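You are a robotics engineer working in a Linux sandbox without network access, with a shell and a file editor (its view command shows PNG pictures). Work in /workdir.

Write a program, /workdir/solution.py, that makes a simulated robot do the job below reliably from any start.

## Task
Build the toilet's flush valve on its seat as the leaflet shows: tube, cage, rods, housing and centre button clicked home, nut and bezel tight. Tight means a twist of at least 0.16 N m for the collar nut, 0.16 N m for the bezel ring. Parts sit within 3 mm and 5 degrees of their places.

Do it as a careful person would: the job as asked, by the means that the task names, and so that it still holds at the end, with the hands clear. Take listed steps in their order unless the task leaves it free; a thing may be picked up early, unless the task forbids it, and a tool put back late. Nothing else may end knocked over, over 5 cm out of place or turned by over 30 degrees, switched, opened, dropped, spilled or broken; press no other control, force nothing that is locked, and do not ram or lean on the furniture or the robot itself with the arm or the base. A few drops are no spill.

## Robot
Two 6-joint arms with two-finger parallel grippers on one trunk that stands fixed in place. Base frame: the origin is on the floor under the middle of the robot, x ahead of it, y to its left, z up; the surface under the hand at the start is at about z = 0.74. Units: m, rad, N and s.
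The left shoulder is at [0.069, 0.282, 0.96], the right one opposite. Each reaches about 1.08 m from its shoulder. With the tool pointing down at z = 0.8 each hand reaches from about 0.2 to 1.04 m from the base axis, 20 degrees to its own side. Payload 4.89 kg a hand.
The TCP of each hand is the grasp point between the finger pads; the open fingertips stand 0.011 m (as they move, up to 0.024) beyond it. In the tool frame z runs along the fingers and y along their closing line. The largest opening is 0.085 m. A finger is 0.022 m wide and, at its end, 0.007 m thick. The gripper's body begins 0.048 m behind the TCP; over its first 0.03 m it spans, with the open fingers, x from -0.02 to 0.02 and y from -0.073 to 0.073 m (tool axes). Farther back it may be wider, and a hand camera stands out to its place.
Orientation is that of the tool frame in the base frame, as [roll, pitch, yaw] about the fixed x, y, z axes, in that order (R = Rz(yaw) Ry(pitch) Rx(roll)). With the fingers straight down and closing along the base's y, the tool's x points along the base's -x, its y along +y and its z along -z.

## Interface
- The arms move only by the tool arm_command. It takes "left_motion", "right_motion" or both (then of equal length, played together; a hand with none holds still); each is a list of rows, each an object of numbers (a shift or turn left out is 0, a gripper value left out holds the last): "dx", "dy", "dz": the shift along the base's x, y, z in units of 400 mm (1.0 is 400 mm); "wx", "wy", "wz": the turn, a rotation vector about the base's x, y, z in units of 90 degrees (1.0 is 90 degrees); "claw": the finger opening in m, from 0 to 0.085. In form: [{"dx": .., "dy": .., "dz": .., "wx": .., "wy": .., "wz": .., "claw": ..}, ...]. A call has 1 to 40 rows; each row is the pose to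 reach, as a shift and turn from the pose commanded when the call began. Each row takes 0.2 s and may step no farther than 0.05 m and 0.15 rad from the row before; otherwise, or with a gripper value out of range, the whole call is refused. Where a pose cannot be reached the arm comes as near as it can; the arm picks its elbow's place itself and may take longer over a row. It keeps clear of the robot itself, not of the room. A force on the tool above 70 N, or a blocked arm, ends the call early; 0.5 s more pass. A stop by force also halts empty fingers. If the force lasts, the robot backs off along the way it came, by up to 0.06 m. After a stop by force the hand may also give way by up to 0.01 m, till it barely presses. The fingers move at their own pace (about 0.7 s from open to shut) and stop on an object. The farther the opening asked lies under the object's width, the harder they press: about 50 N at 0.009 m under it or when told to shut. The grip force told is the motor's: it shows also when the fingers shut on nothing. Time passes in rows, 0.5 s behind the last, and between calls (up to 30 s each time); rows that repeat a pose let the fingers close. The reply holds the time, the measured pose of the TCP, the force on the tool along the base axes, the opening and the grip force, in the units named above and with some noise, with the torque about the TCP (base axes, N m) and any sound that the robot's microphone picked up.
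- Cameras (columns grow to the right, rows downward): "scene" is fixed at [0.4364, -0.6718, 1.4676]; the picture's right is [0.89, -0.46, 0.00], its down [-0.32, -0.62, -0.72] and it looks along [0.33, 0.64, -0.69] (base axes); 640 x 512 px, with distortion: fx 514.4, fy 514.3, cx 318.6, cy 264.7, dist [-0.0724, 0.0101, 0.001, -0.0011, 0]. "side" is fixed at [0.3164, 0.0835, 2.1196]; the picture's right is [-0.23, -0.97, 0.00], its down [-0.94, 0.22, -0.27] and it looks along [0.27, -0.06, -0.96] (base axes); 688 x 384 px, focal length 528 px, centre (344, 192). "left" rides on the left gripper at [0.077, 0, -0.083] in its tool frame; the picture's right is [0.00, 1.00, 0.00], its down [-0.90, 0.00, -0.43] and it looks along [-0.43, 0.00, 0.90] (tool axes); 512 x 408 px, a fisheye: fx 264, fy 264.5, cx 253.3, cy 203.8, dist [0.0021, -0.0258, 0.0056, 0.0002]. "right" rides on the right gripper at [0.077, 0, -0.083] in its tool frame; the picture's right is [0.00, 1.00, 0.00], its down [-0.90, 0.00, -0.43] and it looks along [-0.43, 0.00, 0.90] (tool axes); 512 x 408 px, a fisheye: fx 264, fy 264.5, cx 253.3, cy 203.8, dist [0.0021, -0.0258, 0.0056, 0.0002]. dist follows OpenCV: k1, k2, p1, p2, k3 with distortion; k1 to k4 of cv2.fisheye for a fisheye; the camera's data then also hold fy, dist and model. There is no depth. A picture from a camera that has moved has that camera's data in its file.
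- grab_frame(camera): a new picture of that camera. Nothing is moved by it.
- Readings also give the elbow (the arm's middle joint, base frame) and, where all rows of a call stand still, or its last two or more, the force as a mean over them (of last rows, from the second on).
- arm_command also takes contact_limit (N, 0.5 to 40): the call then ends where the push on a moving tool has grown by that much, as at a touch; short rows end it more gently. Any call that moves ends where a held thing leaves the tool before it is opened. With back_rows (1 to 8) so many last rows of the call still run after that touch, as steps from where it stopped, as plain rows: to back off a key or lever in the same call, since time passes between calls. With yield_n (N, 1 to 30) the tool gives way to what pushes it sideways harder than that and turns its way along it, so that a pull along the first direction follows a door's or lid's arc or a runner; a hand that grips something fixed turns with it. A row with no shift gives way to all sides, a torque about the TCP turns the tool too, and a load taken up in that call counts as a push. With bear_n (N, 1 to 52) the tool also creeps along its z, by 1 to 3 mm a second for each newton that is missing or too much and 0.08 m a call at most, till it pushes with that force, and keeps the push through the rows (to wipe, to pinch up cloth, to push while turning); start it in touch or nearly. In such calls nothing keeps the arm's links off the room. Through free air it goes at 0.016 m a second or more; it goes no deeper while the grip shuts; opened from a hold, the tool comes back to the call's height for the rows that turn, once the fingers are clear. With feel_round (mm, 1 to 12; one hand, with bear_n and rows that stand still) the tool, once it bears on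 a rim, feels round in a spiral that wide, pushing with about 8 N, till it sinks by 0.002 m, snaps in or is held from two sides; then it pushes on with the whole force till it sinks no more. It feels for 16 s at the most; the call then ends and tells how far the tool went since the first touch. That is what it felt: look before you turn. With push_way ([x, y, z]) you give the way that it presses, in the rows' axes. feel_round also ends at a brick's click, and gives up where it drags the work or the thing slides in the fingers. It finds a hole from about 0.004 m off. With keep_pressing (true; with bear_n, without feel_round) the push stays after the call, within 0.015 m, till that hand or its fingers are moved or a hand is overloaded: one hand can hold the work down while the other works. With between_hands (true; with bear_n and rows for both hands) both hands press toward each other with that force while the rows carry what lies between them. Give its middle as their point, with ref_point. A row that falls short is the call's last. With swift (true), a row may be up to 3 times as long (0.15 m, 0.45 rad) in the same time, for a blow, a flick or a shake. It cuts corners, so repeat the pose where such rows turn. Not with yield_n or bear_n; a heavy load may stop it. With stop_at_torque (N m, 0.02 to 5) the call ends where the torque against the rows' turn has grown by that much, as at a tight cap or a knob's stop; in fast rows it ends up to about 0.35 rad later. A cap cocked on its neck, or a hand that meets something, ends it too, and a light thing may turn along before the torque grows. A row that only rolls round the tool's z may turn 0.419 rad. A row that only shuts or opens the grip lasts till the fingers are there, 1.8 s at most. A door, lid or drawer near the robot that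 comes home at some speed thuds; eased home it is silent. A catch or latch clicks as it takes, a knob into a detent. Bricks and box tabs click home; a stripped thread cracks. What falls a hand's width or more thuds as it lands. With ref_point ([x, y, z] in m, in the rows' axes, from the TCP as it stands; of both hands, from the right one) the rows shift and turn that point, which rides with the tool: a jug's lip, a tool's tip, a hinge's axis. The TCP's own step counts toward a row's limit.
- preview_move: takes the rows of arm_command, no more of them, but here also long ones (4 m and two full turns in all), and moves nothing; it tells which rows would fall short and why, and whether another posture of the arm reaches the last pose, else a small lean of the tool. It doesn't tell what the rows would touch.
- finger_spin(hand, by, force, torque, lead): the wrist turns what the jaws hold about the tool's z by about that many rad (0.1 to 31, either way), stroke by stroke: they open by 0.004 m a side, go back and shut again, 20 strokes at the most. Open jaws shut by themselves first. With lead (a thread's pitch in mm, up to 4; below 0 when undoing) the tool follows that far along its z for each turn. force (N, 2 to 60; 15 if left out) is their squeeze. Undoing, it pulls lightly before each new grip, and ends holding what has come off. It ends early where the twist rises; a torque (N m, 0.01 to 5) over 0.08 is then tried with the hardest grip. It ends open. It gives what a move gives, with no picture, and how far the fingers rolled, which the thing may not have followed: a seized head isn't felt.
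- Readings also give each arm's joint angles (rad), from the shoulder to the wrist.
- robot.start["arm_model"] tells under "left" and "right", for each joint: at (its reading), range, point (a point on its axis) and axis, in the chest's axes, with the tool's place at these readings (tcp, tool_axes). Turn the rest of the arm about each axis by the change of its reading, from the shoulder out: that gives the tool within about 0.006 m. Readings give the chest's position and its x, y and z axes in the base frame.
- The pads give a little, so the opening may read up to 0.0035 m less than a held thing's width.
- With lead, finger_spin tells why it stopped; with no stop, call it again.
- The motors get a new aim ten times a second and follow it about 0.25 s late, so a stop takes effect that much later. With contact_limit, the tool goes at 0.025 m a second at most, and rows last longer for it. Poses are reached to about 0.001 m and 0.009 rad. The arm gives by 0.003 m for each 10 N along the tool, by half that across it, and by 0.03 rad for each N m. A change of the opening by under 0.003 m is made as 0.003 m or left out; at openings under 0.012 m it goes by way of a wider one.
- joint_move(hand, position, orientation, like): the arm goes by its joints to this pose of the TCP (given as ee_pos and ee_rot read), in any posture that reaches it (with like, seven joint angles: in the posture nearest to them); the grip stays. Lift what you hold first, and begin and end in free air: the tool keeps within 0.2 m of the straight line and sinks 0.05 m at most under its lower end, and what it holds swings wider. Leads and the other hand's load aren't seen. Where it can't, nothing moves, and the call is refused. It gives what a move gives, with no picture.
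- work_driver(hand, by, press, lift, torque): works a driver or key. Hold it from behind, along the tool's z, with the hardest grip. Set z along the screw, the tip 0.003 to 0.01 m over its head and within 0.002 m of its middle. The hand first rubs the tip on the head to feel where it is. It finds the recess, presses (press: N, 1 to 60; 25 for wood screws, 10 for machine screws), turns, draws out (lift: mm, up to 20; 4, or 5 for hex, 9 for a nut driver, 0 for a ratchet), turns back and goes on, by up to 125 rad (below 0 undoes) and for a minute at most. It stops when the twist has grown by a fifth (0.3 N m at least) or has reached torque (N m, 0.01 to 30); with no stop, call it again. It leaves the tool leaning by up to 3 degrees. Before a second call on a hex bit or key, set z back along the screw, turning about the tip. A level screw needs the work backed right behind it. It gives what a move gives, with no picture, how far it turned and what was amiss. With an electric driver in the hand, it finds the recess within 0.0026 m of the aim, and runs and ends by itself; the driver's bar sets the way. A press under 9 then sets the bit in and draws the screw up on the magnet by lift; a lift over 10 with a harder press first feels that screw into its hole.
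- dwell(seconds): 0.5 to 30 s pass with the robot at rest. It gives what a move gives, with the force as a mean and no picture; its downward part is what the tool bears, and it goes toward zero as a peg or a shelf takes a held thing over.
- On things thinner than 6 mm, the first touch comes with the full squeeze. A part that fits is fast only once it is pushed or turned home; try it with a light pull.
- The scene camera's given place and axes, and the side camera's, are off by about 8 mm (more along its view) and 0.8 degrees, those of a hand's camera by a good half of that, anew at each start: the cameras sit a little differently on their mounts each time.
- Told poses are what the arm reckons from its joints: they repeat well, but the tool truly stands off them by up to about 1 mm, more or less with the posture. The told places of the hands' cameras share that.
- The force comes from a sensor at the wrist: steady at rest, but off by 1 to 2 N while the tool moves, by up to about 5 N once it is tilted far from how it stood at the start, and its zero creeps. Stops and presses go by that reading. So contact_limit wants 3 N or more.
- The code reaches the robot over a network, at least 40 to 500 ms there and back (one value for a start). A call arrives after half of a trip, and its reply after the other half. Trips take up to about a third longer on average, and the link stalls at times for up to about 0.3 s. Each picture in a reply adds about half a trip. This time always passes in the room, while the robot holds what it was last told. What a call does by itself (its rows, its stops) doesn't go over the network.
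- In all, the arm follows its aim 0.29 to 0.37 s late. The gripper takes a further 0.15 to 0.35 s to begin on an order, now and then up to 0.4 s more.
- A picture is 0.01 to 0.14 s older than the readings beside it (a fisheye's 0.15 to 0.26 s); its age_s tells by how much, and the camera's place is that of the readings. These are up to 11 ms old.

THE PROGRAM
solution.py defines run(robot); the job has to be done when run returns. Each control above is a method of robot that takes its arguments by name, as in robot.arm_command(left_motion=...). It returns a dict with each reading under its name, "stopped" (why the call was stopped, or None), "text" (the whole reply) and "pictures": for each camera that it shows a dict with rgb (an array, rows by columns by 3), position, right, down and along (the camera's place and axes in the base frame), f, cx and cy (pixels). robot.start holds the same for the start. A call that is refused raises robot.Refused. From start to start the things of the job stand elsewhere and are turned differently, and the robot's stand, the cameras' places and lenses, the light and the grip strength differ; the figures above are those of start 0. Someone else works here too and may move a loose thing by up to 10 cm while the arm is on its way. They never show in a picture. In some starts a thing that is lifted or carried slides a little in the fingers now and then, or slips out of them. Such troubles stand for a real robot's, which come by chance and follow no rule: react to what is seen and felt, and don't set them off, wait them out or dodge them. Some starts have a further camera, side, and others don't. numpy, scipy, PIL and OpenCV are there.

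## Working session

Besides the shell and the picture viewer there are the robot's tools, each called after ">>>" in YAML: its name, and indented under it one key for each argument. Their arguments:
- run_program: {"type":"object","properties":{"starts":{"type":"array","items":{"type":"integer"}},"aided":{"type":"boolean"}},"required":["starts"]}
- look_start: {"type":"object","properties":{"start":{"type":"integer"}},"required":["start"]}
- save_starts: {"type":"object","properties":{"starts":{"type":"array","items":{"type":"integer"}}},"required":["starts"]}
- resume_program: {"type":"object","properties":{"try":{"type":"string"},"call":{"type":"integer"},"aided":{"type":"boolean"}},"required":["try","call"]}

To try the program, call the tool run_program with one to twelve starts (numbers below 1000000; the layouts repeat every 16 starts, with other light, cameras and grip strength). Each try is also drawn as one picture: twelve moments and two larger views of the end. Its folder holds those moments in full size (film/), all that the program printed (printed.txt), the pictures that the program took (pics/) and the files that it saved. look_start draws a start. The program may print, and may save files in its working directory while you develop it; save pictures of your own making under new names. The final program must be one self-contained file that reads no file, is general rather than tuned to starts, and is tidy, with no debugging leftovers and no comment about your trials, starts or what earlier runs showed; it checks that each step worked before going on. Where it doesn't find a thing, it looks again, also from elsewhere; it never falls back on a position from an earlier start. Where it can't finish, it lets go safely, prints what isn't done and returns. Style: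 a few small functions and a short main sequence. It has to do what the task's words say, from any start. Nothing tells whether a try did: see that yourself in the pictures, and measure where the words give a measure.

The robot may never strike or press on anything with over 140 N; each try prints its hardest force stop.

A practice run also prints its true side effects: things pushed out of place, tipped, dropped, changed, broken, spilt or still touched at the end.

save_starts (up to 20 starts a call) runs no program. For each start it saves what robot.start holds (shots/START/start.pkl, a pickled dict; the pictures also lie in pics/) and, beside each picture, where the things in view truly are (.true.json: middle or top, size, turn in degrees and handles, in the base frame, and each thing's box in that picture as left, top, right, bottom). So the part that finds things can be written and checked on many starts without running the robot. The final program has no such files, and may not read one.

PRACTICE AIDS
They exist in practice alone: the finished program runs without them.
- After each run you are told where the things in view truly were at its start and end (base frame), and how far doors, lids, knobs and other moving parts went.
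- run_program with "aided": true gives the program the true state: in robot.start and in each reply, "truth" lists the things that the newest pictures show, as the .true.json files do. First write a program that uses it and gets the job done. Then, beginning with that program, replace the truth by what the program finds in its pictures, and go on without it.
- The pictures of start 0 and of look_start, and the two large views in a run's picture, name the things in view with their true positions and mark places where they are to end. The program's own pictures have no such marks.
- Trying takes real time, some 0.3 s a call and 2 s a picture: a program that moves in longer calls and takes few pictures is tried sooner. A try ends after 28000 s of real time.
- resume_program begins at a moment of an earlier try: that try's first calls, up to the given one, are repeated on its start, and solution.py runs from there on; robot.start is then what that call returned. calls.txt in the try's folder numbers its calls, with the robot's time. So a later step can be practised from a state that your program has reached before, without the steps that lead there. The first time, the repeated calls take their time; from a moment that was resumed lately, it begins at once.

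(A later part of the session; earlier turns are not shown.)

```bash
cd /workdir && sed -n 520,1010p solution.py
```

```text
    """Pictures laid together into plans of the table, one for each height."""
    STEP = 1.5

    def __init__(self, views, screens=()):
        self.views, self.screens, self.layers = views, screens, {}
        eyes = np.array([view.camera[:2, 3] for view in views])
        corners = eyes.min(0) - (130, 220), eyes.max(0) + (260, 220)
        self.X, self.Y = (np.arange(low, high, self.STEP) for low, high in zip(*corners))

    def around(self, frame, behind=130, ahead=130, beside=130):
        """The same pictures, with plans only of the surroundings of a thing."""
        cut = Survey(self.views, self.screens)
        cut.X = self.X[(frame[0, 3] - behind < self.X) & (self.X < frame[0, 3] + ahead)]
        cut.Y = self.Y[abs(self.Y - frame[1, 3]) < beside]
        return cut

    def layer(self, height):
        """The edge field at a height over the table."""
        if height not in self.layers:
            field, total = (np.zeros((len(self.X), len(self.Y)), kind) for kind in (np.complex64, np.float32))
            for view in self.views:
                eye = view.camera[:3, 3]
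                reach = 0.85 * (eye[2] - TABLE - height)
                window = tuple(slice(*np.searchsorted(axis, (at - reach, at + reach))) for axis, at in zip((self.X, self.Y), eye))
                xs, ys = self.X[window[0]], self.Y[window[1]]
                if min(len(xs), len(ys)) < 16:
                    continue
                points = grid(xs, ys, [TABLE + height]).reshape(len(xs), len(ys), 3)
                at = view.pixels(points).astype(np.float32)
                plan, heeded = (cv2.remap(image, at[..., 0], at[..., 1], cv2.INTER_LINEAR) for image in (view.rgb, view.heeded))
                coarse = points[::6, ::6]
                seen = view.sees(coarse.reshape(-1, 3), self.screens).reshape(coarse.shape[:2]).astype(np.float32)
                weight = cv2.resize(cv2.erode(seen, np.ones((3, 3))), plan.shape[1::-1])
                weight *= np.clip(1.6 - 1.6 * norm(points[..., :2] - eye[:2], axis=-1) / reach, 0, 1)
                field[window] += weight * heeded * edge_field(plan)
                total[window] += weight
            self.layers[height] = field / (total + 0.1)
        return self.layers[height]

    def scores(self, edges, frame):
        """The match of the edges, turned and raised by frame, at every place of the table."""
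        edges = np.c_[apply(frame, edges[:, :3]), edges[:, 3:] @ frame[:3, :3].T]
        out = np.zeros((len(self.X), len(self.Y)), np.float32)
        heights = 2 * np.rint(edges[:, 2] / 2).astype(int)
        for height in set(heights):
            own = edges[heights == height]
            cells = np.rint(own[:, :2] / self.STEP).astype(int)
            half = abs(cells).max()
            kernel = np.zeros((2 * half + 1,) * 2, np.complex64)
            np.add.at(kernel, tuple((cells + half).T), (own[:, 3:5] @ (-1, 1j)) ** 2)
            field = self.layer(height)
            out += cv2.filter2D(field.real, -1, kernel.real) + cv2.filter2D(field.imag, -1, kernel.imag)
        return out / len(edges)

    def best_scores(self, edges, rest, yaws):
        """At every place of the table, the best match among these turns, and its turn."""
        best, turns = np.zeros((2, len(self.X), len(self.Y)), np.float32)
        for yaw in yaws:
            scores = self.scores(edges, pose(yaw=yaw) @ rest)
            best, turns = np.maximum(best, scores), np.where(scores > best, np.float32(yaw), turns)
        return best, turns

    def candidates(self, shape, rest, yaws, others):
        """The poses, clear of the others, at which a shape that rests in this way matches best."""
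        if min(len(self.X), len(self.Y)) < 16:
            return []
        best, turns = self.best_scores(shape.outline(inv(rest)[:3] @ (0, 0, 300, 1)), rest, yaws)
        found = []
        for _ in range(40):
            i, j = np.unravel_index(best.argmax(), best.shape)
            if len(found) == 5 or best[i, j] < 0.03:
                break
            cv2.circle(best, (int(j), int(i)), 8, -1, -1)
            frame = pose(self.X[i], self.Y[j], TABLE, turns[i, j]) @ rest
            if not misplaced(shape, frame, others):
                found.append(frame)
        return found

    def leaflet(self, seat):
        """The pose of the leaflet, from its lower edge, which runs across the table behind the seat."""
        edges = np.vstack([segment((0, y, 1), (0, y + 60, 1)) for y in range(-210, 210, 60)])
        best, turns = self.best_scores(edges, pose(), np.arange(-0.2, 0.21, 0.01))
        best[abs(self.X - seat[0, 3] - 270) > 90] = 0
        i, j = np.unravel_index(best.argmax(), best.shape)
        return pose(self.X[i] - 3, self.Y[j], TABLE, turns[i, j], 0.52)

    def nearest(self, frame):
        return sorted(self.views, key=lambda view: norm((view.camera - frame)[:2, 3] + (50, 0)))[:3]

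    def sightings(self, name, rest, others=()):
        """Where a thing that rests in this way may be, clear of the others, as (quality, pose)."""
        shape, found = SHAPES[name], []
        yaws = np.arange(0, np.pi, 0.1) if name in TWO_ENDED else [0]
        tipped = abs(rest[2, 2]) < 0.9
        if tipped:
            yaws = np.arange(0, np.pi * min(len(shape.rings), 2), min(6 / shape.height, 0.1))
        for frame in self.candidates(shape, rest, yaws, others):
            views = self.nearest(frame)
            frame = refine(views, shape, frame, (2, 2, 0, 0, 0, 0.05 * (len(yaws) > 1)), level(frame), others)
            if tipped and name == "valve cage":
                frame = rolled(views[0], shape, frame, others)
                frame = refine(views, shape, frame, (2, 2, 2, 0.02, 0.02, 0.05), level(frame), others)
            if coloured(views, name, frame):
                found.append((quality(views, shape, frame, others), as_marked(self.views, name, frame, others)))
        return found


def coloured(views, name, frame):
    """Whether the thing at this pose has the hue that goes with its name."""
    if name not in COLOURS:
        return True
    hue = np.array(COLOURS[name]) / norm(COLOURS[name])
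    shape, hits = SHAPES[name], []
    for view in views:
        edges = view.outline(shape, frame)
        if len(edges):
            at, normal = view.trace(edges, frame)
            colours = view.sample(np.stack([at - 1.5 * normal, at + 1.5 * normal]))
            tints = colours - colours.mean(-1, keepdims=True)
            hits.append(np.mean(tints @ hue > np.maximum(0.75 * norm(tints, axis=-1), 22)))
    return max(hits, default=0) > 0.3


def as_marked(views, name, frame, others):
    """The pose, with its ends changed over if the tube's red band or the button's green end is seen at its foot."""
    vote = 0
    for view, (sign, way) in itertools.product(views, ((1, frame), (-1, reversed_(SHAPES[name], frame)))):
        eye = (inv(way) @ view.camera)[:3, 3]
        if name == "centre button":
            facing, points, hue = (eye[2] - 38) / norm(eye - (0, 0, 38)), circle(38, 2.5)[:, :3], (-0.5, 1, -0.5)
        elif name == "overflow tube":
            band = apply(pose(yaw=heading(eye)), grid([13.8], (-2, 2), (160, 161)))
            facing, points, hue = norm(eye[:2]) / norm(eye - (0, 0, 160)), band, (1, -0.5, -0.5)
        else:
            break
        if facing > 0.25 and view.sees(apply(way, points), others).all():
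            colour = view.colour(apply(way, points))
            vote += sign * facing * (colour @ hue / (colour.mean() + 10) - 0.2 * facing)
    return frame if vote >= 0 else reversed_(SHAPES[name], frame)


# ---------------------------------------------------------------- arms

def line(start, goal, step=40, long_way=False):
    """Tool poses from start to goal that speed up and slow down gently, at most step apart.

    The long way turns the other way round the upright.
    """
    swing = wrap(heading(goal[:, 1]) - heading(start[:, 1]))
    swing -= long_way * np.copysign(2 * np.pi, swing)
    tilt, shift = turn_vector(pose(yaw=-swing) @ goal @ inv(start)), (goal - start)[:3, 3]
    count = int(1.5 * max(norm(shift) / step, (abs(swing) + norm(tilt)) / 0.14)) + 2
    share = np.arange(1, count + 1)[:, None] / count
    share = share ** 2 * (3 - 2 * share)
    frames = twist(share * (0, 0, 0, 0, 0, swing)) @ twist(share * np.r_[0, 0, 0, tilt]) @ start
    frames[:, :3, 3] = start[:3, 3] + share * shift
    return list(frames)


def unleaned(tool):
    return tool_pose(*tool[:3, 3], heading(tool[:, 1]) - np.pi / 2)


def near(a, b, shift, turn):
    return norm((a - b)[:3, 3]) < shift and norm(turn_vector(a @ inv(b))) < turn


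class Hand:
    def __init__(self, robot, side):
        self.robot, self.side = robot, side
        self.sign = 1 if side == "left" else -1
        self.base = 1000 * np.add(robot.start["chest position"], robot.start["arm_model"][side]["point"][0])
        self.rest = tool_pose(450, self.sign * 500, TABLE + 340)
        self.mount = np.eye(4)
        self.load, self.held = None, None   # the part it holds, and that part's pose in the tool frame
        self.source = None                  # where that part was taken from
        self.shunned = []                   # poses of its plans that came to nothing
        self.clicks = 0                     # clicks heard to take in its calls, less those heard to come undone
        self.read(robot.start)

    def read(self, reply):
        self.reply = reply
        self.pose = twist(np.r_[1000 * np.array(reply[self.side + "_ee_pos"]),
                                Rotation.from_euler("xyz", reply[self.side + "_ee_rot"]).as_rotvec()])
        self.force = np.array(reply[self.side + "_force"])
        self.gap = 1000 * reply[self.side + "_finger_gap"]
        sounds = "".join(re.findall(r"heard:.*", reply.get("text", "")))
        self.clicks += sounds.count("snap") - sounds.count("pop")
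        if self.load and (self.gap < self.load.width - 4 or "left the tool" in reply["text"]):
            lost, self.load = self.load, None
            raise Failed(f"the {lost.name} slipped out of the fingers")

    def command(self, control, **arguments):
        try:
            self.read(getattr(self.robot, control)(**arguments))
        except self.robot.Refused as refusal:
            raise Failed(f"the {self.side} arm refused a move: {refusal}") from refusal

    def wrist(self, tools):
        """For tool poses: the wrist's centre, the axis of its middle joint (not of unit length) and the forearm's end."""
        centre = tools[..., :3, 3] - 242 * tools[..., :3, 2]
        x, y, _ = np.moveaxis(centre - self.base, -1, 0)
        pan = np.arctan2(y, x) + self.sign * np.arcsin(133 / np.maximum(np.hypot(x, y), 133))
        across = np.stack([-np.sin(pan), np.cos(pan), 0 * pan], -1)
        axis = np.cross(tools[..., :3, 2], across)
        return centre, axis, centre - 100 * axis / norm(axis, axis=-1, keepdims=True) + self.sign * 127 * across

    def bones(self, tool):
        """Points along the middle of the wrist and the forearm."""
        centre, axis, end = self.wrist(tool)
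        way = end - self.base
        out, rise = norm(way), np.array([0, 0, 1]) - way * way[2] / (way @ way)
        along = (out ** 2 + 425 ** 2 - 392 ** 2) / (2 * out)
        elbow = self.base + way * along / out + rise / norm(rise) * np.sqrt(max(425 ** 2 - along ** 2, 0))
        joints = centre, centre - 100 * axis / norm(axis), end, elbow
        return np.vstack([np.linspace(a, b, 8) for a, b in zip(joints, joints[1:])])

    def roll(self, tools):
        """How far the tool can turn about its z before its last joint is in the middle of its range."""
        return np.arctan2(*(-(self.wrist(tools)[1] * tools[..., :3, i]).sum(-1) for i in (1, 0)))

    def reaches(self, tools, margin=1):
        """Whether the arm can go through these poses in turn, within its limits and with the hand clear of the forearm."""
        tools = np.array(tools)
        centre, axis, end = self.wrist(tools)
        stretch = norm(end - self.base, axis=1)
        folded = ((end - centre) * tools[:, :3, 2]).sum(1) / 127
        return bool(stretch.max() < 809 - 4 * margin and stretch.min() > 190 and centre[:, 0].min() > 215 + 15 * margin
                    and norm(axis, axis=1).min() > 0.35 + 0.1 * margin and folded.max() < 0.82 - 0.03 * margin
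                    and norm(tools[:, :3] @ (101, 0, -118, 1) - end, axis=1).min() > 52 + 5 * margin
                    and abs(np.unwrap(self.roll(tools))).max() < 3.04 - 0.1 * margin)

    def arm_room(self, tool, solids):
        """The least distance from the wrist and the forearm to the solids and the table."""
        bones = self.bones(tool)
        return min([bones[:, 2].min() - TABLE - 45]
                   + [shape.distance(apply(inv(frame), bones), 70) - 58 for shape, frame in solids])

    def drawn_in(self, tools):
        """The poses, with those beyond the arm's length drawn in toward the shoulder."""
        tools = np.array(tools)
        for _ in range(5):
            way = self.wrist(tools)[2] - self.base
            excess = np.maximum(norm(way, axis=1) - 803, 0)
            tools[:, :2, 3] -= way[:, :2] * (excess / norm(way[:, :2], axis=1))[:, None]
        return list(tools)

    def route(self, start, goal, ceiling, solids, load, margin=1):
        """Poses up from start, across above the ceiling and down to goal; None if there is no such way.

        load holds points of what is carried, in the tool frame.
        """
        hull = np.vstack([whole_hand(40).hull, *load])

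        def cleared(frame, height):
            return raised(frame, max(height - apply(frame, hull)[:, 2].min(), 0))

        for upright, height, long_way in itertools.product((False, True), ceiling + np.array([0, 80, 160]), (False, True)):
            high = cleared(start, height), cleared(goal, height)
            across = line(*high, 35, long_way)
            if upright:
                first, last = map(unleaned, high)
                across = line(high[0], first) + line(first, last, 35, long_way) + line(last, high[1])
            across = [cleared(frame, height) for frame in across]
            frames = self.drawn_in(line(start, high[0]) + across + line(high[1], goal))
            if self.reaches(frames[2:], margin) and all(self.arm_room(frame, solids) > 0 for frame in self.drawn_in(across[::3])):
                return frames

    def send(self, frames, gap=None, wait=0, **options):
        """Runs the tool through the poses, the fingers going to gap after wait of them; tells whether it got to the last."""
        start = self.pose
        for first in range(0, len(frames), 40):
            rows = []
            for index, frame in enumerate(frames[first:first + 40], first):
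                shift, turn = (frame - start)[:3, 3] / 400, turn_vector(frame @ inv(start)) / (np.pi / 2)
                rows.append(dict(zip(("dx", "dy", "dz", "wx", "wy", "wz"), map(float, (*shift, *turn)))))
                if gap is not None and index >= wait:
                    rows[-1]["claw"] = float(np.clip(gap, 0, 85)) / 1000
            self.command("arm_command", **{self.side + "_motion": rows}, **options)
            if self.reply["stopped"]:
                return False
            start = frame
        return True

    def move(self, goal, gap=None, step=40, **options):
        return self.send(line(self.pose, goal, step) + [goal] * 2, gap, **options)

    def creep(self, goal, step=4, limit=6):
        """Goes slowly to goal and stops at a touch; tells whether it got there."""
        return self.move(goal, step=step, contact_limit=limit) or near(self.pose, goal, 2, 0.03)

    def press(self, force):
        """Pushes down until the force is reached; the arm gives by up to half a mm for each N."""
        self.creep(raised(self.pose, -force / 2 - 4), 1.8, force)

    def bear(self, frames, force, **options):
        """Runs through the poses while it bears down; this leaves the arm's aim some mm below the tool."""
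        return self.send(frames, bear_n=force, push_way=[0, 0, -1], **options)

    def back_off(self):
        """Draws back along the fingers in one stride, which also ends any push."""
        self.send([raised(self.pose, 4) @ pose(z=-42)] * 3)

    def swing_to_rest(self):
        above = raised(self.rest, 60)
        self.move(raised(self.pose, max((above - self.pose)[2, 3], 0)))
        self.command("joint_move", hand=self.side, position=(above[:3, 3] / 1000).tolist(),
                     orientation=Rotation.from_matrix(above[:3, :3]).as_euler("xyz").tolist(),
                     like=list(map(float, self.robot.start[self.side + "_joint angles"])))
        self.move(self.rest, 85)

    def grip(self, gap):
        self.send([self.pose] * 2, gap)

    def clasp(self, part):
        self.grip(part.width - 9)
        if abs(self.gap - part.width + 0.5) > 2.5:
            self.grip(part.width + 6)
            raise Failed(f"the {part.name} was not gripped")

    def let_go(self, spare=7):
        self.load = None
        self.grip(self.gap + spare)

    def look(self):
        view = View(self, self.robot.grab_frame(camera=self.side)["pictures"][self.side])
        self.pose = view.tool
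        return view


# ---------------------------------------------------------------- the bench

SURE = 0.16     # the least quality at which a thing counts as seen
PLAIN = 0.42    # and the least at which it needs no closer look
TABLE_TOP = (216, 320, 530)     # how far it reaches from the seat, short of its edges: behind, ahead and beside


def in_holder(holder, name):
    return holder @ pose(IN_HOLDER[name], 0, 6)


class Bench:
    """The two hands, and where every thing was last seen."""

    def __init__(self, robot):
        self.hands = [Hand(robot, side) for side in ("left", "right")]
        self.at, self.built = {}, []
        self.places = []    # spots on the table between those where things stood at first
        self.misses = []    # where a part was sought in vain: (name, pose)

    def solids(self, *left_out):
        return [(SHAPES[name], frame) for name, frame in self.at.items() if name not in left_out]

    def ceiling(self, *left_out):
        """The height at which a hand passes over everything but the leaflet."""
        return 18 + max([TABLE + 180 * (len(self.at) < 3)]
                        + [apply(frame, shape.hull)[:, 2].max() for shape, frame in self.solids("leaflet", *left_out)])

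    def home(self, part):
        return self.at["seat"] @ pose(part.x, 0, part.foot)

    def unclicked(self):
        """How many of the built parts' clicks have not been heard to take."""
        return sum(name in PRESSED for name in self.built) - sum(hand.clicks for hand in self.hands)

    def find(self, survey, names):
        """Notes those of the named things that the survey shows resting as they came, the surest first, in two rounds."""
        standing = [name for name in names if name in IN_HOLDER]
        for _ in range(2):
            found = [(fit, name, frame) for name in sorted(set(names) - set(standing) - set(self.at))
                     for fit, frame in self.sightings(survey, name, standing)]
            for fit, name, frame in sorted(found, key=lambda entry: -entry[0]):
                if fit > SURE and name not in self.at and not misplaced(SHAPES[name], frame, self.solids()):
                    self.at[name] = frame
                    self.at.update({own: in_holder(frame, own) for own in standing if name == "holder"})

    def sightings(self, survey, name, standing):
        """Where a thing may rest as it came; the parts standing in the holder tell which way round that is."""
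        found = survey.sightings(name, lying(SHAPES[name]) if name == "centre button" else pose(), self.solids())
        if name != "holder" or not standing:
            return found
        return [(min(fit, 2 * np.mean([quality(survey.views, SHAPES[own], in_holder(way, own)) for own in standing])), way)
                for fit, frame in found for way in (frame, frame @ pose(yaw=np.pi))]

    def free_places(self, name):
        """The spots with the most room for setting a part down."""
        taken = np.vstack([apply(frame, shape.hull)[:, :2] for shape, frame in self.solids(name)])
        places = np.array(self.places)
        worth = np.minimum(norm(places[:, None] - taken, axis=-1).min(1), 130) - abs(places[:, 0] - 620) / 10
        best = []
        for place in places[np.argsort(-worth)]:
            if all(norm(place - other) > 80 for other in best):
                best.append(place)
        return best[:4]

    def travel(self, hand, goal, gap=None):
        """Takes a hand up, over everything and down to goal, with the other hand out of the way."""
        for other in self.hands:
            if other is not hand or not (hand.load or self.way(hand, goal)):
                self.park(other)
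        self.over(hand, goal, gap)

    def park(self, hand, extra=0):
        """Takes an empty hand to its rest, by its joints where no straight way leads there."""
        if not near(hand.pose, hand.rest, 15, 0.1):
            try:
                self.over(hand, hand.rest, 85, extra)
            except Failed:
                hand.swing_to_rest()

    def way(self, hand, goal, extra=0):
        load = [apply(hand.held, hand.load.shape.hull)] if hand.load else []
        return hand.route(hand.pose, goal, self.ceiling() + extra, self.solids(), load, 0)

    def over(self, hand, goal, gap=None, extra=0):
        for _ in range(2):
            frames = self.way(hand, goal, extra)
            if frames is None:
                break
            clear = 1 + np.argmax([frame[2, 3] > self.ceiling() + extra + 20 for frame in frames])
            arrived = hand.send(frames + [goal] * 2, gap, clear) and near(hand.pose, goal, 15, 0.1)
            if norm(hand.force) > 15 or re.search("force|blocked", str(hand.reply["stopped"])):
                hand.back_off()
                break
            if arrived:
                return
        raise Failed(f"the {hand.side} hand did not get where it had to")

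    def view_from(self, hand, place):
        """A picture from about this pose of the tool, leaning as far as the reach needs; none if it is out of reach."""
        for lean in (0, -0.15, -0.3, -0.45):
            goal = place @ pose(pitch=lean)
            if hand.reaches([goal]):
                with suppress(Failed):
                    self.travel(hand, goal, 85)
                    return [hand.look()]
        return []

    def sweep(self, hand, shift=0):
        """Pictures of this hand's half of the table."""
        x, y = self.at["seat"][:2, 3] + shift
        height = max(TABLE + 260, self.ceiling() + 15)
        return [view for dx, dy in ((-80, 130), (50, 130), (190, 130), (190, 380), (50, 380), (-80, 380))
                for view in self.view_from(hand, tool_pose(x + dx, y + hand.sign * dy, height))]


def find_seat(bench):
    for hand, x, y in zip(bench.hands * 2, (640, 640, 520, 780), (40, -120, 160, -40)):
        views = bench.view_from(hand, tool_pose(x, y, TABLE + 310))
        fit, frame = max(Survey(views).sightings("seat", pose()), key=lambda entry: entry[0], default=(0, None))
        if fit > 0.33:
            return frame
    raise Failed("the seat was not found")


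def look_round(bench):
    """Finds the seat, calibrates both cameras on it and finds all the other things."""
    bench.at["seat"] = find_seat(bench)
    x, y = bench.at["seat"][:2, 3]
    close, wide = [], []
    for hand in bench.hands:
        close = [view for yaw, z in ((-1.5, 155), (0, 155), (1.5, 155), (2.2 * hand.sign, 200), (-2.7 * hand.sign, 200))
                 for view in bench.view_from(hand, tool_pose(x, y, TABLE + z, yaw))]
        wide += bench.sweep(hand)
        bench.at["seat"] = calibrate(close + [view for view in wide if view.hand is hand], bench.at["seat"])
    dots = [np.median([view.colour(apply(bench.at["seat"], np.array([[at, 0, 34]]))) for view in close], axis=0)
            for at in (66.4, -66.4)]
    if (dots[0] - dots[1]) @ (0, 1, -1) < 0:
        bench.at["seat"] = bench.at["seat"] @ pose(yaw=np.pi)
    survey = Survey(wide)
    bench.at["leaflet"] = survey.leaflet(bench.at["seat"])
    bench.find(survey, SHAPES)
    spots = [frame[:2, 3] for name, frame in bench.at.items() if name != "leaflet"]
    bench.places = [(a + b) / 2 for a, b in itertools.combinations_with_replacement(spots, 2)]


def strays(bench, views, part):
    """Where a part may have fallen, any way up onto something flat or onto its mate; the likeliest first."""
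    name, shape, others = part.name, part.shape, bench.solids()
    for view in views:
        view.overlook(bench.solids("leaflet"))
    survey = Survey(views, [(SHAPES[own], bench.at[own]) for own in bench.built])
    rests = [pose(), lying(shape), reversed_(shape, pose())][:1 + min(len(shape.rings), 2)]
    rests += [aslant(shape, CAGE_SLANT)] if name == "valve cage" else []
    floors = [(survey.around(bench.at["seat"], *TABLE_TOP), 0)]
    floors += [(survey.around(bench.at[own]), SHAPES[own].boxes[0][5]) for own in ("seat", "holder") if own in bench.at]
    found = [sighting for (plan, height), rest in itertools.product(floors, rests)
             for sighting in plan.sightings(name, raised(rest, height), others)]
    guesses = [raised(bench.home(part), height) for height in np.arange(0, part.way + 1, 1.5)]
    if name in IN_HOLDER and "holder" in bench.at:
        guesses += [in_holder(bench.at["holder"] @ pose(yaw=yaw), name) for yaw in (0, np.pi)]
```

```bash
cd /workdir && sed -n 1010,1515p solution.py
```

```text
        guesses += [in_holder(bench.at["holder"] @ pose(yaw=yaw), name) for yaw in (0, np.pi)]
    found += [(1.3 * quality(survey.nearest(frame), shape, frame, others), frame) for frame in guesses]
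    found = [(fit * 0.6 ** sum(own == name and norm((miss - frame)[:3, 2:] * (30, 1)) < 15 for own, miss in bench.misses), frame)
             for fit, frame in found]
    return sorted(found, key=lambda entry: -entry[0])


def look_about(bench, shape, frame):
    """Pictures of a thing from three sides, each from as near as there is room."""
    x, y, z = apply(frame, shape.hull).mean(0)
    hand, views = bench.hands[int(y < bench.at["seat"][1, 3])], []
    solids = bench.solids() + [(shape, frame)]
    for yaw in (-1.3, 0, 1.3):
        for height, lean in itertools.product((110, 170, 240), (0, -0.3)):
            goal = tool_pose(x, y, z + height, yaw, lean)
            if merit(hand, goal, 85, solids, bench.ceiling()) >= AMPLE:
                views += bench.view_from(hand, goal)
                break
    return views


def find_moved(bench, views, stray):
    """Forgets where the stray part was, and finds anew the other loose things that are no longer seen in their places."""
    loose = set(SHAPES) - {"seat", "leaflet", stray.name, *bench.built}
    survey = Survey(views, [(SHAPES[name], bench.at[name]) for name in bench.built])
    gone = {name for name in (loose & set(bench.at)) - set(IN_HOLDER)
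            if quality(survey.nearest(bench.at[name]), SHAPES[name], bench.at[name], bench.solids(name)) < 1.5 * SURE}
    gone |= loose & set(IN_HOLDER) if "holder" in gone else set()
    bench.at = {name: frame for name, frame in bench.at.items() if name not in (stray.name, *gone)}
    bench.find(survey, loose | {stray.name} - set(IN_HOLDER))
    bench.at.pop(stray.name, None)


def look_again(bench, stray, shift):
    """Looks for a part that may lie anywhere and any way up; its likeliest places get a closer look."""
    views = [view for hand in bench.hands for view in bench.sweep(hand, shift)]
    find_moved(bench, views, stray)
    rough = strays(bench, views, stray)
    found = [(fit, frame) for fit, frame in rough if fit > PLAIN]
    for _ in range(3):
        if rough and not any(fit > PLAIN for fit, _ in found):
            place = rough[0][1]
            close = look_about(bench, stray.shape, place)
            found += strays(bench, close, stray) if close else rough[:1]
            rough = [(fit, frame) for fit, frame in rough if norm((frame - place)[:2, 3]) > 60]
    fit, frame = max(found, key=lambda entry: entry[0], default=(0, None))
    if fit > SURE:
        bench.at[stray.name] = frame


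# ---------------------------------------------------------------- choosing a grip

AMPLE = 6       # more room than this round the hand is no better
LOOK = 50       # a part is looked at from this far over its grip
HOVER = 18      # and its place from this far over its first touch
BESIDE = 35     # a hand that holds the work from the side comes in from this far
SPARE = 12      # the fingers open this much wider than a part
SWING = 0.17    # a hand turns this far each way beside the one that holds the work
EVERY = np.arange(24) * np.pi / 12
SIDEWAYS = (1.35, np.pi / 2, 1.1, 1.8, 0.9, 2.05)       # leans for a slim part that lies
TIPPING = (0, 0.78, -0.78, 0.97, -0.6, 0.6, -0.97)      # and for one that is set down, perhaps turned by a quarter


@dataclass
class Plan:
    hand: Hand
    part: Part
    grip: np.ndarray    # the tool's pose in the part's frame
    goal: np.ndarray    # the part's pose where it goes
    slide: float        # how far over that it is let go


def grip_pose(part, lean, shift):
    """The tool in the part's frame, with the lowest corner of the pads at the part's floor."""
    beyond = min(8 * abs(np.sin(lean)), part.depth - 11 * abs(np.cos(lean)))
    tip = tool_pose(shift - beyond * np.sign(lean), 0, part.floor + 11 * abs(np.sin(lean)), 0, lean)
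    return twist(part.base) @ tip @ pose(z=-fingertip(part.width))


def passes(part, tool):
    """Whether the open fingers come down on either side of the part."""
    return min(part.width + SPARE, 85) * norm(tool[:2, 1]) > part.width + 2


def room(hand, tool, gap, solids):
    """The least distance from the hand and its arm to the solids; below 0 if it would touch the table."""
    if lowest(whole_hand(round(gap)), tool) < TABLE + 1:
        return -AMPLE
    return min(spacing(whole_hand(round(gap)), tool, solids), hand.arm_room(tool, solids))


def merit(hand, tool, gap, solids, ceiling):
    """How well the hand can go straight down to this pose; below 0 it cannot."""
    if not hand.reaches([tool]):
        return -99
    column = [raised(tool, height) for height in np.linspace(0, max(ceiling + 40 - tool[2, 3], 0), 5)[1:]]
    drawn = [near for far, near in zip(column, hand.drawn_in(column)) if norm(far - near) > 1]
    return min([AMPLE, room(hand, tool, gap, solids)] + [room(hand, near, gap, solids) - 5 for near in drawn])


def awkward(hand, tool):
    """A small cost for a wrist that is turned far, an arm that is stretched or a pose that has given trouble."""
    _, axis, end = hand.wrist(tool)
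    return (0.5 * (1 + tool[:3, 0] @ axis / norm(axis)) + max(norm(end - hand.base) - 740, 0) / 60
            + sum(near(tool, other, 25, 0.6) for other in hand.shunned))


def good_turns(hand, frame, grip, turns, gap, solids, ceiling, point, hover):
    """The turns of a grip about a part's axis that leave room for the hand, as (worth, turn), the best first.

    From hover above it, the camera should see the point.
    """
    good = []
    tools = [(frame @ pose(yaw=turn) @ grip, turn) for turn in turns]
    for cost, turn, tool in sorted(((awkward(hand, tool), turn, tool) for tool, turn in tools), key=lambda entry: entry[0]):
        while good and max(good)[0] >= AMPLE - cost:
            yield good.pop(good.index(max(good)))
        clear = merit(hand, tool, gap, solids, ceiling)
        if clear > 0.5:
            sight = np.linspace(point, (raised(tool, hover) @ CAMERA)[:3, 3], 30)[5:]
            good.append((clear - cost - 4 + min([4] + [shape.distance(apply(inv(at), sight)) / 3 for shape, at in solids]), turn))
    yield from sorted(good, reverse=True)


def choose_grip(bench, part, frame, goal):
    """The hand and the grip with the most room, both where the part is and where it goes."""
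    solids, ceiling = bench.solids(part.name), bench.ceiling()
    top = (frame @ pose(z=part.shape.height * (frame[2, 2] > -0.5)))[:3, 3]
    options = [(4 * abs(lean - part.leans[0]) + 0.5 * (shift != -4 * bool(part.x)) + slide / 20
                + 0.3 * (hand.sign * (frame - goal)[1, 3] < 0), hand, grip_pose(part, lean, shift), slide)
               for hand, lean, shift, slide in itertools.product(bench.hands, part.leans, (0, 4, -4), part.slides)]
    best, plan = -99, None
    for cost, hand, grip, slide in sorted(options, key=lambda option: option[0]):
        if 2 * AMPLE - cost <= best:
            break
        turns = [turn for turn in part.turns or EVERY if passes(part, frame @ pose(yaw=turn) @ grip)]
        picks = good_turns(hand, frame, grip, turns, part.width + SPARE, solids, ceiling, top, LOOK)
        for worth, pick in itertools.islice(picks, 1):
            own = pose(yaw=pick) @ grip
            load = [apply(inv(own), part.shape.hull)]
            for more, turn in good_turns(hand, raised(goal, slide), own, (0, np.pi) if part.turns else EVERY, part.width + 6,
                                         solids, ceiling, raised(goal, part.way)[:3, 3], part.way + HOVER - slide):
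                if worth + more - cost <= best:
                    break
                if hand.route(frame @ own, raised(goal, part.way + HOVER) @ pose(yaw=turn) @ own, ceiling, solids, load):
                    best, plan = worth + more - cost, Plan(hand, part, own, goal @ pose(yaw=turn), slide)
    return plan


def table_moves(part, upright):
    """Ways to grip a part that stands (1), lies (0) or is upside down (-1), each with how it may then be set down."""
    height, radius = part.shape.height, part.shape.radius
    part = replace(part, mate="", x=0, slides=(0,), leans=TIPPING)
    if upright == 1:
        return [(part, pose())]
    part = replace(part, depth=radius - 1.6)
    if part.name == "valve cage":
        part = replace(part, width=2 * radius, floor=27, turns=(), leans=(0.97, 1.15, 0.85))
    if upright == -1:
        return [(replace(part, width=2 * radius, floor=max(height - 30, 2), base=(0, 0, height, np.pi, 0, 0)), lying(part.shape))]
    floors = (part.floor, height / 2 - 11, -3) if part.width > 2 * radius - 1 else (part.floor,)
    ways = [replace(part, floor=floor, leans=SIDEWAYS) for floor in floors]
    if height < 70:
        ways.append(replace(part, width=height, floor=-min(radius - 4, 16), leans=(0,), base=(0, 0, height / 2, np.pi / 2, 0, 0)))
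    return [(part, pose())] * (part.name not in SLIM) + [(way, lying(part.shape)) for way in ways]


def choose_move(bench, part, frame, detours=2):
    """The first move of a part's way home: straight there, or to a free spot where it is easier to grip."""
    upright, slim = round(frame[2, 2]), part.name in SLIM
    if upright == 1 or upright == 0 and slim:
        own = part if upright else replace(part, leans=SIDEWAYS, depth=part.shape.radius - 1.6)
        plan = choose_grip(bench, own, frame, bench.home(part))
        if plan:
            return plan
    for moved, rest in table_moves(part, upright):
        more = int(rest[2, 2] < 0.5 and not slim)
        if more < detours and choose_grip(bench, moved, frame, frame):
            for yaw, place in itertools.product((np.pi, np.pi / 2, -np.pi / 2), bench.free_places(part.name)):
                plan = choose_grip(bench, moved, frame, pose(*place, TABLE, yaw) @ rest)
                if plan and choose_move(bench, part, plan.goal, more):
                    return plan


def choose_pair(bench, still, turning):
    """A hand and pose that hold one built part from the side, and a hand and pose that turn another from above."""
    ceiling, options = bench.ceiling(), []
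    for (holder, turner), lean, turn in itertools.product((bench.hands, bench.hands[::-1]), (np.pi / 2, -np.pi / 2), EVERY):
        side = bench.home(still) @ pose(yaw=turn) @ grip_pose(still, lean, 0)
        for quarter in (np.pi / 2, -np.pi / 2):
            top = bench.home(turning) @ pose(yaw=turn + quarter) @ grip_pose(turning, 0, 0)
            ends = [top @ pose(yaw=angle) for angle in (-SWING, SWING)]
            if holder.reaches([side]) and turner.reaches(ends):
                apart = norm(holder.bones(side)[:, None] - turner.bones(top), axis=-1).min()
                beside = [(whole_hand(round(still.width)), side)]
                clear = min(merit(holder, side, still.width + SPARE, bench.solids(still.name, "bezel ring"), ceiling),
                            *(spacing(whole_hand(round(turning.width) + 6), end, beside) for end in ends))
                options.append((min(clear, 3) + min(apart, 260) / 50 - awkward(holder, side), clear, holder, side, turner, top))
    for _, clear, holder, side, turner, top in sorted(options, key=lambda option: -option[0]):
        if clear > 0 and holder.route(holder.rest, side @ pose(z=-BESIDE), ceiling, bench.solids(), [], 0.5):
            return holder, side, turner, top
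    raise Failed(f"the {still.name} cannot be held")


# ---------------------------------------------------------------- taking a part

def spot(bench, view, name):
    """Corrects where a loose thing stands from a picture; tells whether it is the way round that was thought."""
    shape, before, others = SHAPES[name], bench.at[name], bench.solids(name)
    turns = name in TWO_ENDED or abs(before[2, 2]) < 0.9
    pivot = level(before @ pose(z=shape.height / 2))
    frame = search(view, shape, before, {0: (10, 0.8), 1: (10, 0.8), 5: (0.09 * turns, 0.03)}, pivot, others)
    frame = refine([view], shape, frame, (1.5, 1.5, 0.1, 0, 0, 0.03 * turns), pivot, others)
    if name == "valve cage":
        frame = rolled(view, shape, frame, others)
    fit = quality([view], shape, frame, others)
    if fit < SURE or norm((frame - before)[:3, 3]) > 7:
        raise Failed(f"the {name} is not where it was")
    bench.at[name] = as_marked([view], name, frame, others)
    return near(bench.at[name], before, 99, 0.15)


def take(bench, plan):
    """Grips the part and lifts it, away from anything that it might catch on; tells whether the plan still held."""
    hand, part = plan.hand, plan.part
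    bench.travel(hand, raised(bench.at[part.name] @ plan.grip, LOOK), part.width + SPARE)
    if not spot(bench, hand.look(), part.name):
        return False
    if not hand.creep(bench.at[part.name] @ plan.grip):
        raise Failed(f"something is in the way of the {part.name}")
    hand.clasp(part)
    hand.load, hand.held, hand.source = part, inv(plan.grip), bench.at.pop(part.name)
    ways = [pose()] + [pose(6 * np.cos(turn), 6 * np.sin(turn)) for turn in EVERY[::3]]
    solids = [solid for solid in bench.solids("holder") if solid[0].boxes]
    aside = max(ways, key=lambda way: min([3] + [spacing(part.shape, way @ raised(hand.source, height), solids)
                                                 for height in (8, 16, 24)]) - norm(way[:3, 3]) / 10)
    free = aside @ raised(hand.pose, 2)
    hand.send(line(hand.pose, free, 3) + line(free, raised(free, 23), 8))
    return True


def see_held(bench, hand, view, doubt=1.45):
    """Corrects how the part sits in the fingers; it has slid only if that fits the picture doubt times better."""
    part, others = hand.load, bench.solids()
    start, pivot = view.tool @ hand.held, view.tool @ pose(z=fingertip(part.width) - 10)
    slid = search(view, part.shape, start, {0: (8, 0.8), 2: (10, 1), 4: (0.24, 0.03)}, pivot, others)
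    fits = [refine([view], part.shape, frame, (1, 0.7, 1, 0.004, 0.02, 0), pivot, others) for frame in (start, slid)]
    if part.name == "valve cage":
        fits = [refine([view], part.shape, frame, (0, 0, 0, 0, 0, 0.02), None, others) for frame in fits]
    stayed, moved = (quality([view], part.shape, frame, others) for frame in fits)
    new = inv(view.tool) @ fits[int(moved > doubt * stayed + 0.02)]
    hand.held = new


# ---------------------------------------------------------------- putting it in place

SEATED = {"rests": 3.8, "clicks": 5.5, "screws": 9.3}   # how far over its home a part may be when it is first felt to stop
THREAD = 7      # how far a screwed part runs down, at 2 mm a turn


def release(bench, hand, frame):
    """Lets go and draws away: upward, or along the fingers from under the cage's sockets."""
    part = hand.load
    bench.at[part.name] = frame
    hand.let_go()
    hand.move(hand.pose @ pose(z=-LOOK) if part.width > 2 * ROD_X else raised(hand.pose, 40), step=15)


def set_down(bench, hand, goal):
    """Puts the held part down away from the valve."""
    bench.travel(hand, raised(goal, 25) @ inv(hand.held))
    see_held(bench, hand, hand.look())
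    hand.move(raised(goal, 20) @ inv(hand.held), step=6)
    hand.creep(raised(goal, -8) @ inv(hand.held), 3, 4)
    release(bench, hand, goal)


def see_place(bench, hand, view):
    """How far the picture shows the way in to lie beside where it was thought."""
    part = hand.load
    shape, frame = SHAPES[part.mate], bench.at[part.mate]
    others = bench.solids(part.mate) + [(part.shape, view.tool @ hand.held)]
    entry = level(raised(bench.home(part), part.way))
    new = refine([view], shape, frame, (1, 1, 0.1, 0.005, 0.005, 0.005 * (part.mate in TWO_ENDED)), entry, others)
    return (new @ inv(frame) @ entry - entry)[:2, 3]


def align(bench, plan, doubt):
    """Brings the held part just over its mate; returns its home as the hand's camera sees it."""
    hand, part, shifts = plan.hand, plan.part, []
    bench.travel(hand, raised(plan.goal, part.way + HOVER) @ inv(hand.held))
    for height in (5, 2):
        view = hand.look()
        see_held(bench, hand, view, doubt)
        shifts.append(see_place(bench, hand, view))
        home = pose(*np.mean(shifts, axis=0)) @ plan.goal
        hand.move(raised(home, part.way + height) @ inv(hand.held), step=6)
    return home


def lower(plan, home):
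    """Lowers the held part onto its mate, feeling round where it catches; tells whether it went down."""
    hand = plan.hand
    for attempt in range(4):
        if attempt:
            hand.bear([hand.pose] * 5, 12, feel_round=3)
            home = pose(*(hand.pose @ hand.held - home)[:2, 3]) @ home
        hand.creep(raised(home, plan.slide or -6) @ inv(hand.held), step=3)
        if (hand.pose @ hand.held - home)[2, 3] < plan.slide + SEATED[plan.part.joint]:
            return True
    return False


def fit(bench, plan):
    """Puts the held part home and lets it go there."""
    hand, part = plan.hand, plan.part
    if not any(lower(plan, align(bench, plan, doubt)) for doubt in (1.45, 1.15)):
        raise Failed(f"the {part.name} does not go down")
    if part.name == "collar nut" and (hand.pose @ hand.held - plan.goal)[2, 3] < 3.5:
        print("The collar nut slides past its thread: turning it over.")
        hand.held = reversed_(part.shape, hand.held)
        return set_down(bench, hand, reversed_(part.shape, hand.source))
    for force in (22, 30) * (part.joint == "clicks"):
        if bench.unclicked() >= 0:
            hand.press(force)
    bench.built.append(part.name)
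    release(bench, hand, raised(bench.home(part), THREAD * (part.joint == "screws")))


# ---------------------------------------------------------------- making it fast

SNUG, TIGHT = 0.12, 0.24    # N m
PAIRS = {"collar nut": (PART["collar nut"], replace(PART["overflow tube"], floor=156), -1),     # held, turned, and which way
         "bezel ring": (replace(PART["button housing"], floor=-2), PART["bezel ring"], 1)}


def press_top(bench, part, force):
    """Pushes on a built part with the fingertips, which come in along their own line, under whatever overhangs it."""
    height, gap = PRESSED[part.name]
    home = bench.home(part)
    plan = choose_grip(bench, replace(part, mate="", floor=height, width=gap), home, home)
    if not plan:
        return
    hand, tool = plan.hand, home @ plan.grip
    bench.travel(hand, raised(tool, 6) @ pose(z=-LOOK), gap)
    if hand.creep(raised(tool, 6), 5):
        hand.creep(raised(tool, -10), 3)
        if force > 40:
            hand.bear([hand.pose] * 8, force)
        else:
            hand.press(force)
    else:
        hand.shunned.append(tool)
    hand.back_off()


def secure(bench, part):
    """Presses the built parts, the likeliest first and ever harder, until every click has been heard."""
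    clicking = [other for other in PARTS if other.name in bench.built and other.name in PRESSED]
    topmost = [other for other in clicking if not other.x and not other.turns][-1:]
    presses = itertools.product([other for other in clicking if other.x or other.turns][::-1] + topmost, (28, 40, 52))
    rod = PART[part.mate] if part.mate in PART and PART[part.mate].x else None
    for other, force in sorted(presses, key=lambda press: (press[0] is not part, press[1], press[0] is not rod)):
        if bench.unclicked() > 0:
            press_top(bench, other, force)
    if bench.unclicked() > 0:
        raise Failed(f"with the {part.name} on, a click is not home")


def run_down(bench, part):
    """Turns a part down its thread, stroke by stroke. Bearing down on it keeps the tube from turning along."""
    home = bench.home(part)
    top, height = home @ grip_pose(part, 0, 0), (bench.at[part.name] - home)[2, 3]
    hand = max(bench.hands, key=lambda hand: (hand.reaches([top @ pose(yaw=hand.roll(top))]), -norm((hand.pose - top)[:3, 3])))
    for stroke in range(8):
        tool = raised(top, max(height, 1.5))
        tool = tool @ pose(yaw=hand.roll(tool) - 2.8)
        if stroke:
            hand.send([raised(hand.pose, 22) @ pose(yaw=angle) for angle in np.linspace(0, hand.roll(hand.pose) - 2.8, 18)]
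                      + [raised(tool, 22)] * 2)
        else:
            bench.travel(hand, raised(tool, 15), part.width + SPARE)
        hand.move(tool, step=8)
        hand.clasp(part)
        snug = not hand.bear([hand.pose @ pose(yaw=0.15 * max(row - 2, 0)) for row in range(40)], 18, stop_at_torque=SNUG)
        height -= (2.8 - hand.roll(hand.pose)) / np.pi
        bench.at[part.name] = raised(home, max(height, 0))
        hand.let_go(SPARE)
        if height < (1.9 if snug else 0.3):
            break
    hand.back_off()
    bench.at[part.name] = home


def wind(turner, part, top, way):
    """Turns a part in short strokes until two in a row are stopped by the twist."""
    start, stops = top @ pose(yaw=-way * SWING), 0
    for _ in range(30):
        if not turner.creep(start):
            raise Failed(f"something is in the way of the {part.name}")
        turner.clasp(part)
        turner.send([turner.pose @ pose(yaw=way * angle) for angle in np.linspace(0, 2 * SWING, 12)], stop_at_torque=TIGHT)
        stops = (stops + 1) * ("torque grew" in str(turner.reply["stopped"]))
        turner.let_go(6)
        if stops == 2:
            return
    raise Failed("the thread does not come tight")


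def tighten(bench, part):
    """One hand holds the work from the side while the other turns from above."""
    still, turning, way = PAIRS[part.name]
    holder, side, turner, top = choose_pair(bench, still, turning)
    holder.shunned.append(side)
    bench.travel(holder, side @ pose(z=-BESIDE), still.width + SPARE)
    try:
        if not holder.creep(side):
            raise Failed(f"something is in the way of the {still.name}")
        holder.clasp(still)
        bench.over(turner, raised(top, 30) @ pose(yaw=-way * SWING), turning.width + 6, 80)
        wind(turner, turning, top, way)
    finally:
        holder.grip(still.width + SPARE)
        bench.park(turner, 80)
        holder.move(side @ pose(z=-BESIDE), step=15)


# ---------------------------------------------------------------- the job

def put_back(bench):
    for hand in bench.hands:
        if hand.load:
            set_down(bench, hand, hand.source)


def carry(bench, part):
    """Makes one move of a part's way home."""
    if part.name not in bench.at:
        raise Failed(f"the {part.name} was not found")
    source = bench.at[part.name]
    plan = choose_move(bench, part, source)
    if not plan:
        bench.misses.append((part.name, source))
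        raise Failed(f"the {part.name} cannot be gripped where it is")
    try:
        if not take(bench, plan):
            return
        if plan.part.mate:
            fit(bench, plan)
        else:
            set_down(bench, plan.hand, plan.goal)
    except Failed:
        plan.hand.shunned += [source @ plan.grip, plan.goal @ plan.grip]
        if part.name in bench.at:
            bench.misses.append((part.name, source))
        raise


def bring_home(bench, part):
    for _ in range(6):
        carry(bench, part)
        if part.name in bench.built:
            return
    raise Failed(f"the {part.name} does not come to lie handy")


def build(bench, part):
    """Brings one part home and makes it fast, taking up a step afresh where it goes wrong."""
    steps = [bring_home] + [run_down, tighten] * (part.joint == "screws") + [secure]
    for attempt in range(9):
        try:
            put_back(bench)
            if attempt and part.name not in bench.built:
                look_again(bench, part, 25 * (attempt % 3 - 1))
            while steps:
                steps[0](bench, part)
                steps.pop(0)
            return
        except Failed as trouble:
            print(f"Trying again: {trouble}.")
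    raise Failed(f"the {part.name} could not be fitted")


def stand_clear(bench):
    """Sets down what is still held and takes both hands away."""
    with suppress(Failed):
        put_back(bench)
    for hand in bench.hands:
        with suppress(Failed):
            if hand.load:
                hand.creep(raised(hand.pose, TABLE - hand.pose[2, 3]))
                hand.let_go()
            bench.park(hand)


def run(robot):
    bench, done = Bench(robot), 0
    try:
        look_round(bench)
        for part in PARTS:
            build(bench, part)
            done += 1
        print("The valve is built.")
    except Failed as trouble:
        print(f"Stopped: {trouble}. Not done: {', '.join(part.name for part in PARTS[done:])}.")
    stand_clear(bench)
```

```bash
cd /workdir && ls runs/034_start76 | head -20; ls runs/034_start76/pics | grep png | tr '\n' ' '; echo; sed -n 296,345p runs/034_start76/calls.txt | cut -c1-260; cat build.sh; ls src tmp | head -150
```

```text
calls.txt
film
film.png
pics
printed.txt
solution.py
000_left.png 000_right.png 000_scene.png 000_side.png 004_left.png 007_left.png 010_left.png 013_left.png 015_left.png 019_left.png 022_left.png 024_left.png 027_left.png 029_left.png 032_left.png 034_left.png 039_right.png 042_right.png 045_right.png 049_right.png 053_right.png 056_right.png 058_right.png 061_right.png 063_right.png 066_right.png 068_right.png 071_right.png 077_right.png 079_right.png 088_left.png 094_left.png 096_left.png 107_right.png 113_right.png 115_right.png 125_left.png 130_left.png 133_left.png 159_left.png 164_left.png 166_left.png 178_right.png 183_right.png 185_right.png 194_left.png 200_left.png 202_left.png 208_left.png 214_left.png 216_left.png 223_left.png 228_left.png 230_left.png 232_left.png 234_left.png 236_left.png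 239_left.png 242_right.png 244_right.png 246_right.png 248_right.png 250_right.png 252_right.png 256_left.png 261_left.png 263_left.png 270_left.png 275_left.png 277_left.png 285_right.png 292_left.png 294_left.png 296_left.png 298_left.png 301_left.png 303_left.png 306_right.png 308_right.png 310_right.png 312_right.png 314_right.png 316_right.png 319_right.png 324_right.png 326_right.png 330_right.png 339_left.png 345_left.png 351_left.png 357_left.png 363_left.png 368_left.png 370_left.png 375_left.png 377_left.png 379_left.png 381_left.png 383_left.png 385_left.png 388_right.png 390_right.png 392_right.png 394_right.png 396_right.png 398_right.png 402_left.png 404_left.png 406_left.png 409_right.png 411_right.png 413_right.png 417_left.png 419_left.png 421_left.png 424_left.png 426_left.png 428_left.png 430_left.png 432_left.png 434_left.png 436_left.png 440_right.png 442_right.png 444_right.png 446_right.png 448_right.png 450_right.png 453_left.png 455_left.png 457_left.png 460_left.png 462_left.png 464_left.png 467_right.png 469_right.png 471_right.png 474_left.png 476_left.png 479_left.png 481_left.png 483_left.png 485_left.png 488_right.png 490_right.png 492_right.png 494_right.png 496_right.png 498_right.png 501_left.png 503_left.png 506_left.png 508_left.png 510_left.png 512_left.png 515_right.png 517_right.png 519_right.png 526_left.png 528_left.png 530_left.png 532_left.png 534_left.png 536_left.png 539_right.png 541_right.png 543_right.png 545_right.png 547_right.png 549_right.png 553_left.png 555_left.png 557_left.png 560_left.png 562_left.png 564_left.png 567_left.png 569_left.png 571_left.png 574_left.png 576_left.png 578_left.png 580_left.png 582_left.png 584_left.png 587_right.png 589_right.png 591_right.png 593_right.png 595_right.png 597_right.png 600_left.png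 602_left.png 604_left.png 608_left.png 610_left.png 612_left.png 614_left.png 616_left.png 618_left.png 620_left.png 622_left.png 624_left.png 626_left.png 628_left.png 630_left.png 633_right.png 635_right.png 637_right.png 639_right.png 642_right.png 644_right.png 647_left.png 649_left.png 651_left.png 654_left.png 656_left.png 658_left.png 661_right.png 664_right.png 666_right.png 669_right.png 672_left.png 674_left.png 676_left.png 678_left.png 680_left.png 682_left.png 685_right.png 687_right.png 689_right.png 691_right.png 693_right.png 695_right.png 699_left.png 701_left.png 703_left.png 706_left.png 708_left.png 710_left.png 713_left.png 715_left.png 717_left.png 
296 947.5 s arm_command
297 950.1 s arm_command
298 958.9 s arm_command
299 961.5 s arm_command
300 961.5 s grab_frame
301 963.5 s arm_command
302 966.5 s arm_command
303 968.0 s arm_command
304 970.4 s arm_command
305 979.3 s arm_command
306 979.4 s grab_frame
307 984.7 s arm_command
308 987.0 s arm_command
309 989.5 s arm_command
310 998.3 s arm_command
311 998.4 s grab_frame
312 1000.4 s arm_command
313 1003.2 s arm_command
314 1004.8 s arm_command
315 1007.2 s arm_command
316 1013.8 s arm_command
317 1013.8 s grab_frame
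318 1019.1 s arm_command
319 1021.3 s arm_command
320 1023.9 s arm_command
321 1030.9 s arm_command
322 1031.0 s grab_frame
323 1033.2 s arm_command
324 1033.2 s grab_frame
325 1035.0 s arm_command
326 1038.1 s arm_command
327 1042.0 s arm_command
328 1042.1 s grab_frame
329 1045.5 s arm_command
330 1045.6 s grab_frame
331 1049.2 s arm_command
332 1049.3 s grab_frame
333 1053.7 s arm_command
334 1053.8 s grab_frame
335 1057.2 s arm_command
336 1057.3 s grab_frame
337 1060.7 s arm_command
338 1060.8 s grab_frame
339 1065.4 s arm_command
340 1070.6 s arm_command
341 1070.7 s grab_frame
342 1074.1 s arm_command
343 1074.2 s grab_frame
344 1077.8 s arm_command
345 1077.9 s grab_frame
#!/bin/bash
cd /workdir; cat src/*.py tmp/devhead.py $1 > solution.py; python -c "import solution"
src:
00_geom.py
05_parts.py
10_vision.py
15_survey.py
20_hand.py
30_bench.py
40_plan.py
50_job.py

tmp:
a.png
at0.pkl
at1.pkl
at10.pkl
at11.pkl
at12.pkl
at13.pkl
at14.pkl
at15.pkl
at2.pkl
at3.pkl
at4.pkl
at5.pkl
at6.pkl
at7.pkl
at8.pkl
at9.pkl
b.png
b.py
b.txt
btn.py
c.txt
c5.py
c5b.py
c71.pkl
c71.py
c71b.py
c71c.py
c71f.pkl
cagedrop.py
cal.py
cal15.pkl
cal2.py
cases.py
devhead.py
downs.py
drop.py
dropbuild.py
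e1.py
e2.py
e3.py
e4.py
e5.py
e6.py
ed.py
ev.py
ev2.py
final_032.py
final_034.py
fit.py
flip.py
g.py
heldtest.py
l0.png
l1.png
l2.png
l3.png
l4.png
leaf.png
m.py
main1.py
mc.py
meas.py
meas2.py
mem.py
mkat.py
mkfinal.py
none.py
notes.py
o1
o1.txt
o2
o2.txt
pair.py
pair2.py
plan.py
pops.py
r2.py
r3.py
r40.py
raw.py
rect.py
roll.py
sc0.png
sc1.png
sc2.png
sc3.png
selfc.py
smoke.py
stray.py
stray2.py
surv27.py
survey_main.py
t1.py
t17.py
t2.py
t3.py
where.py
```

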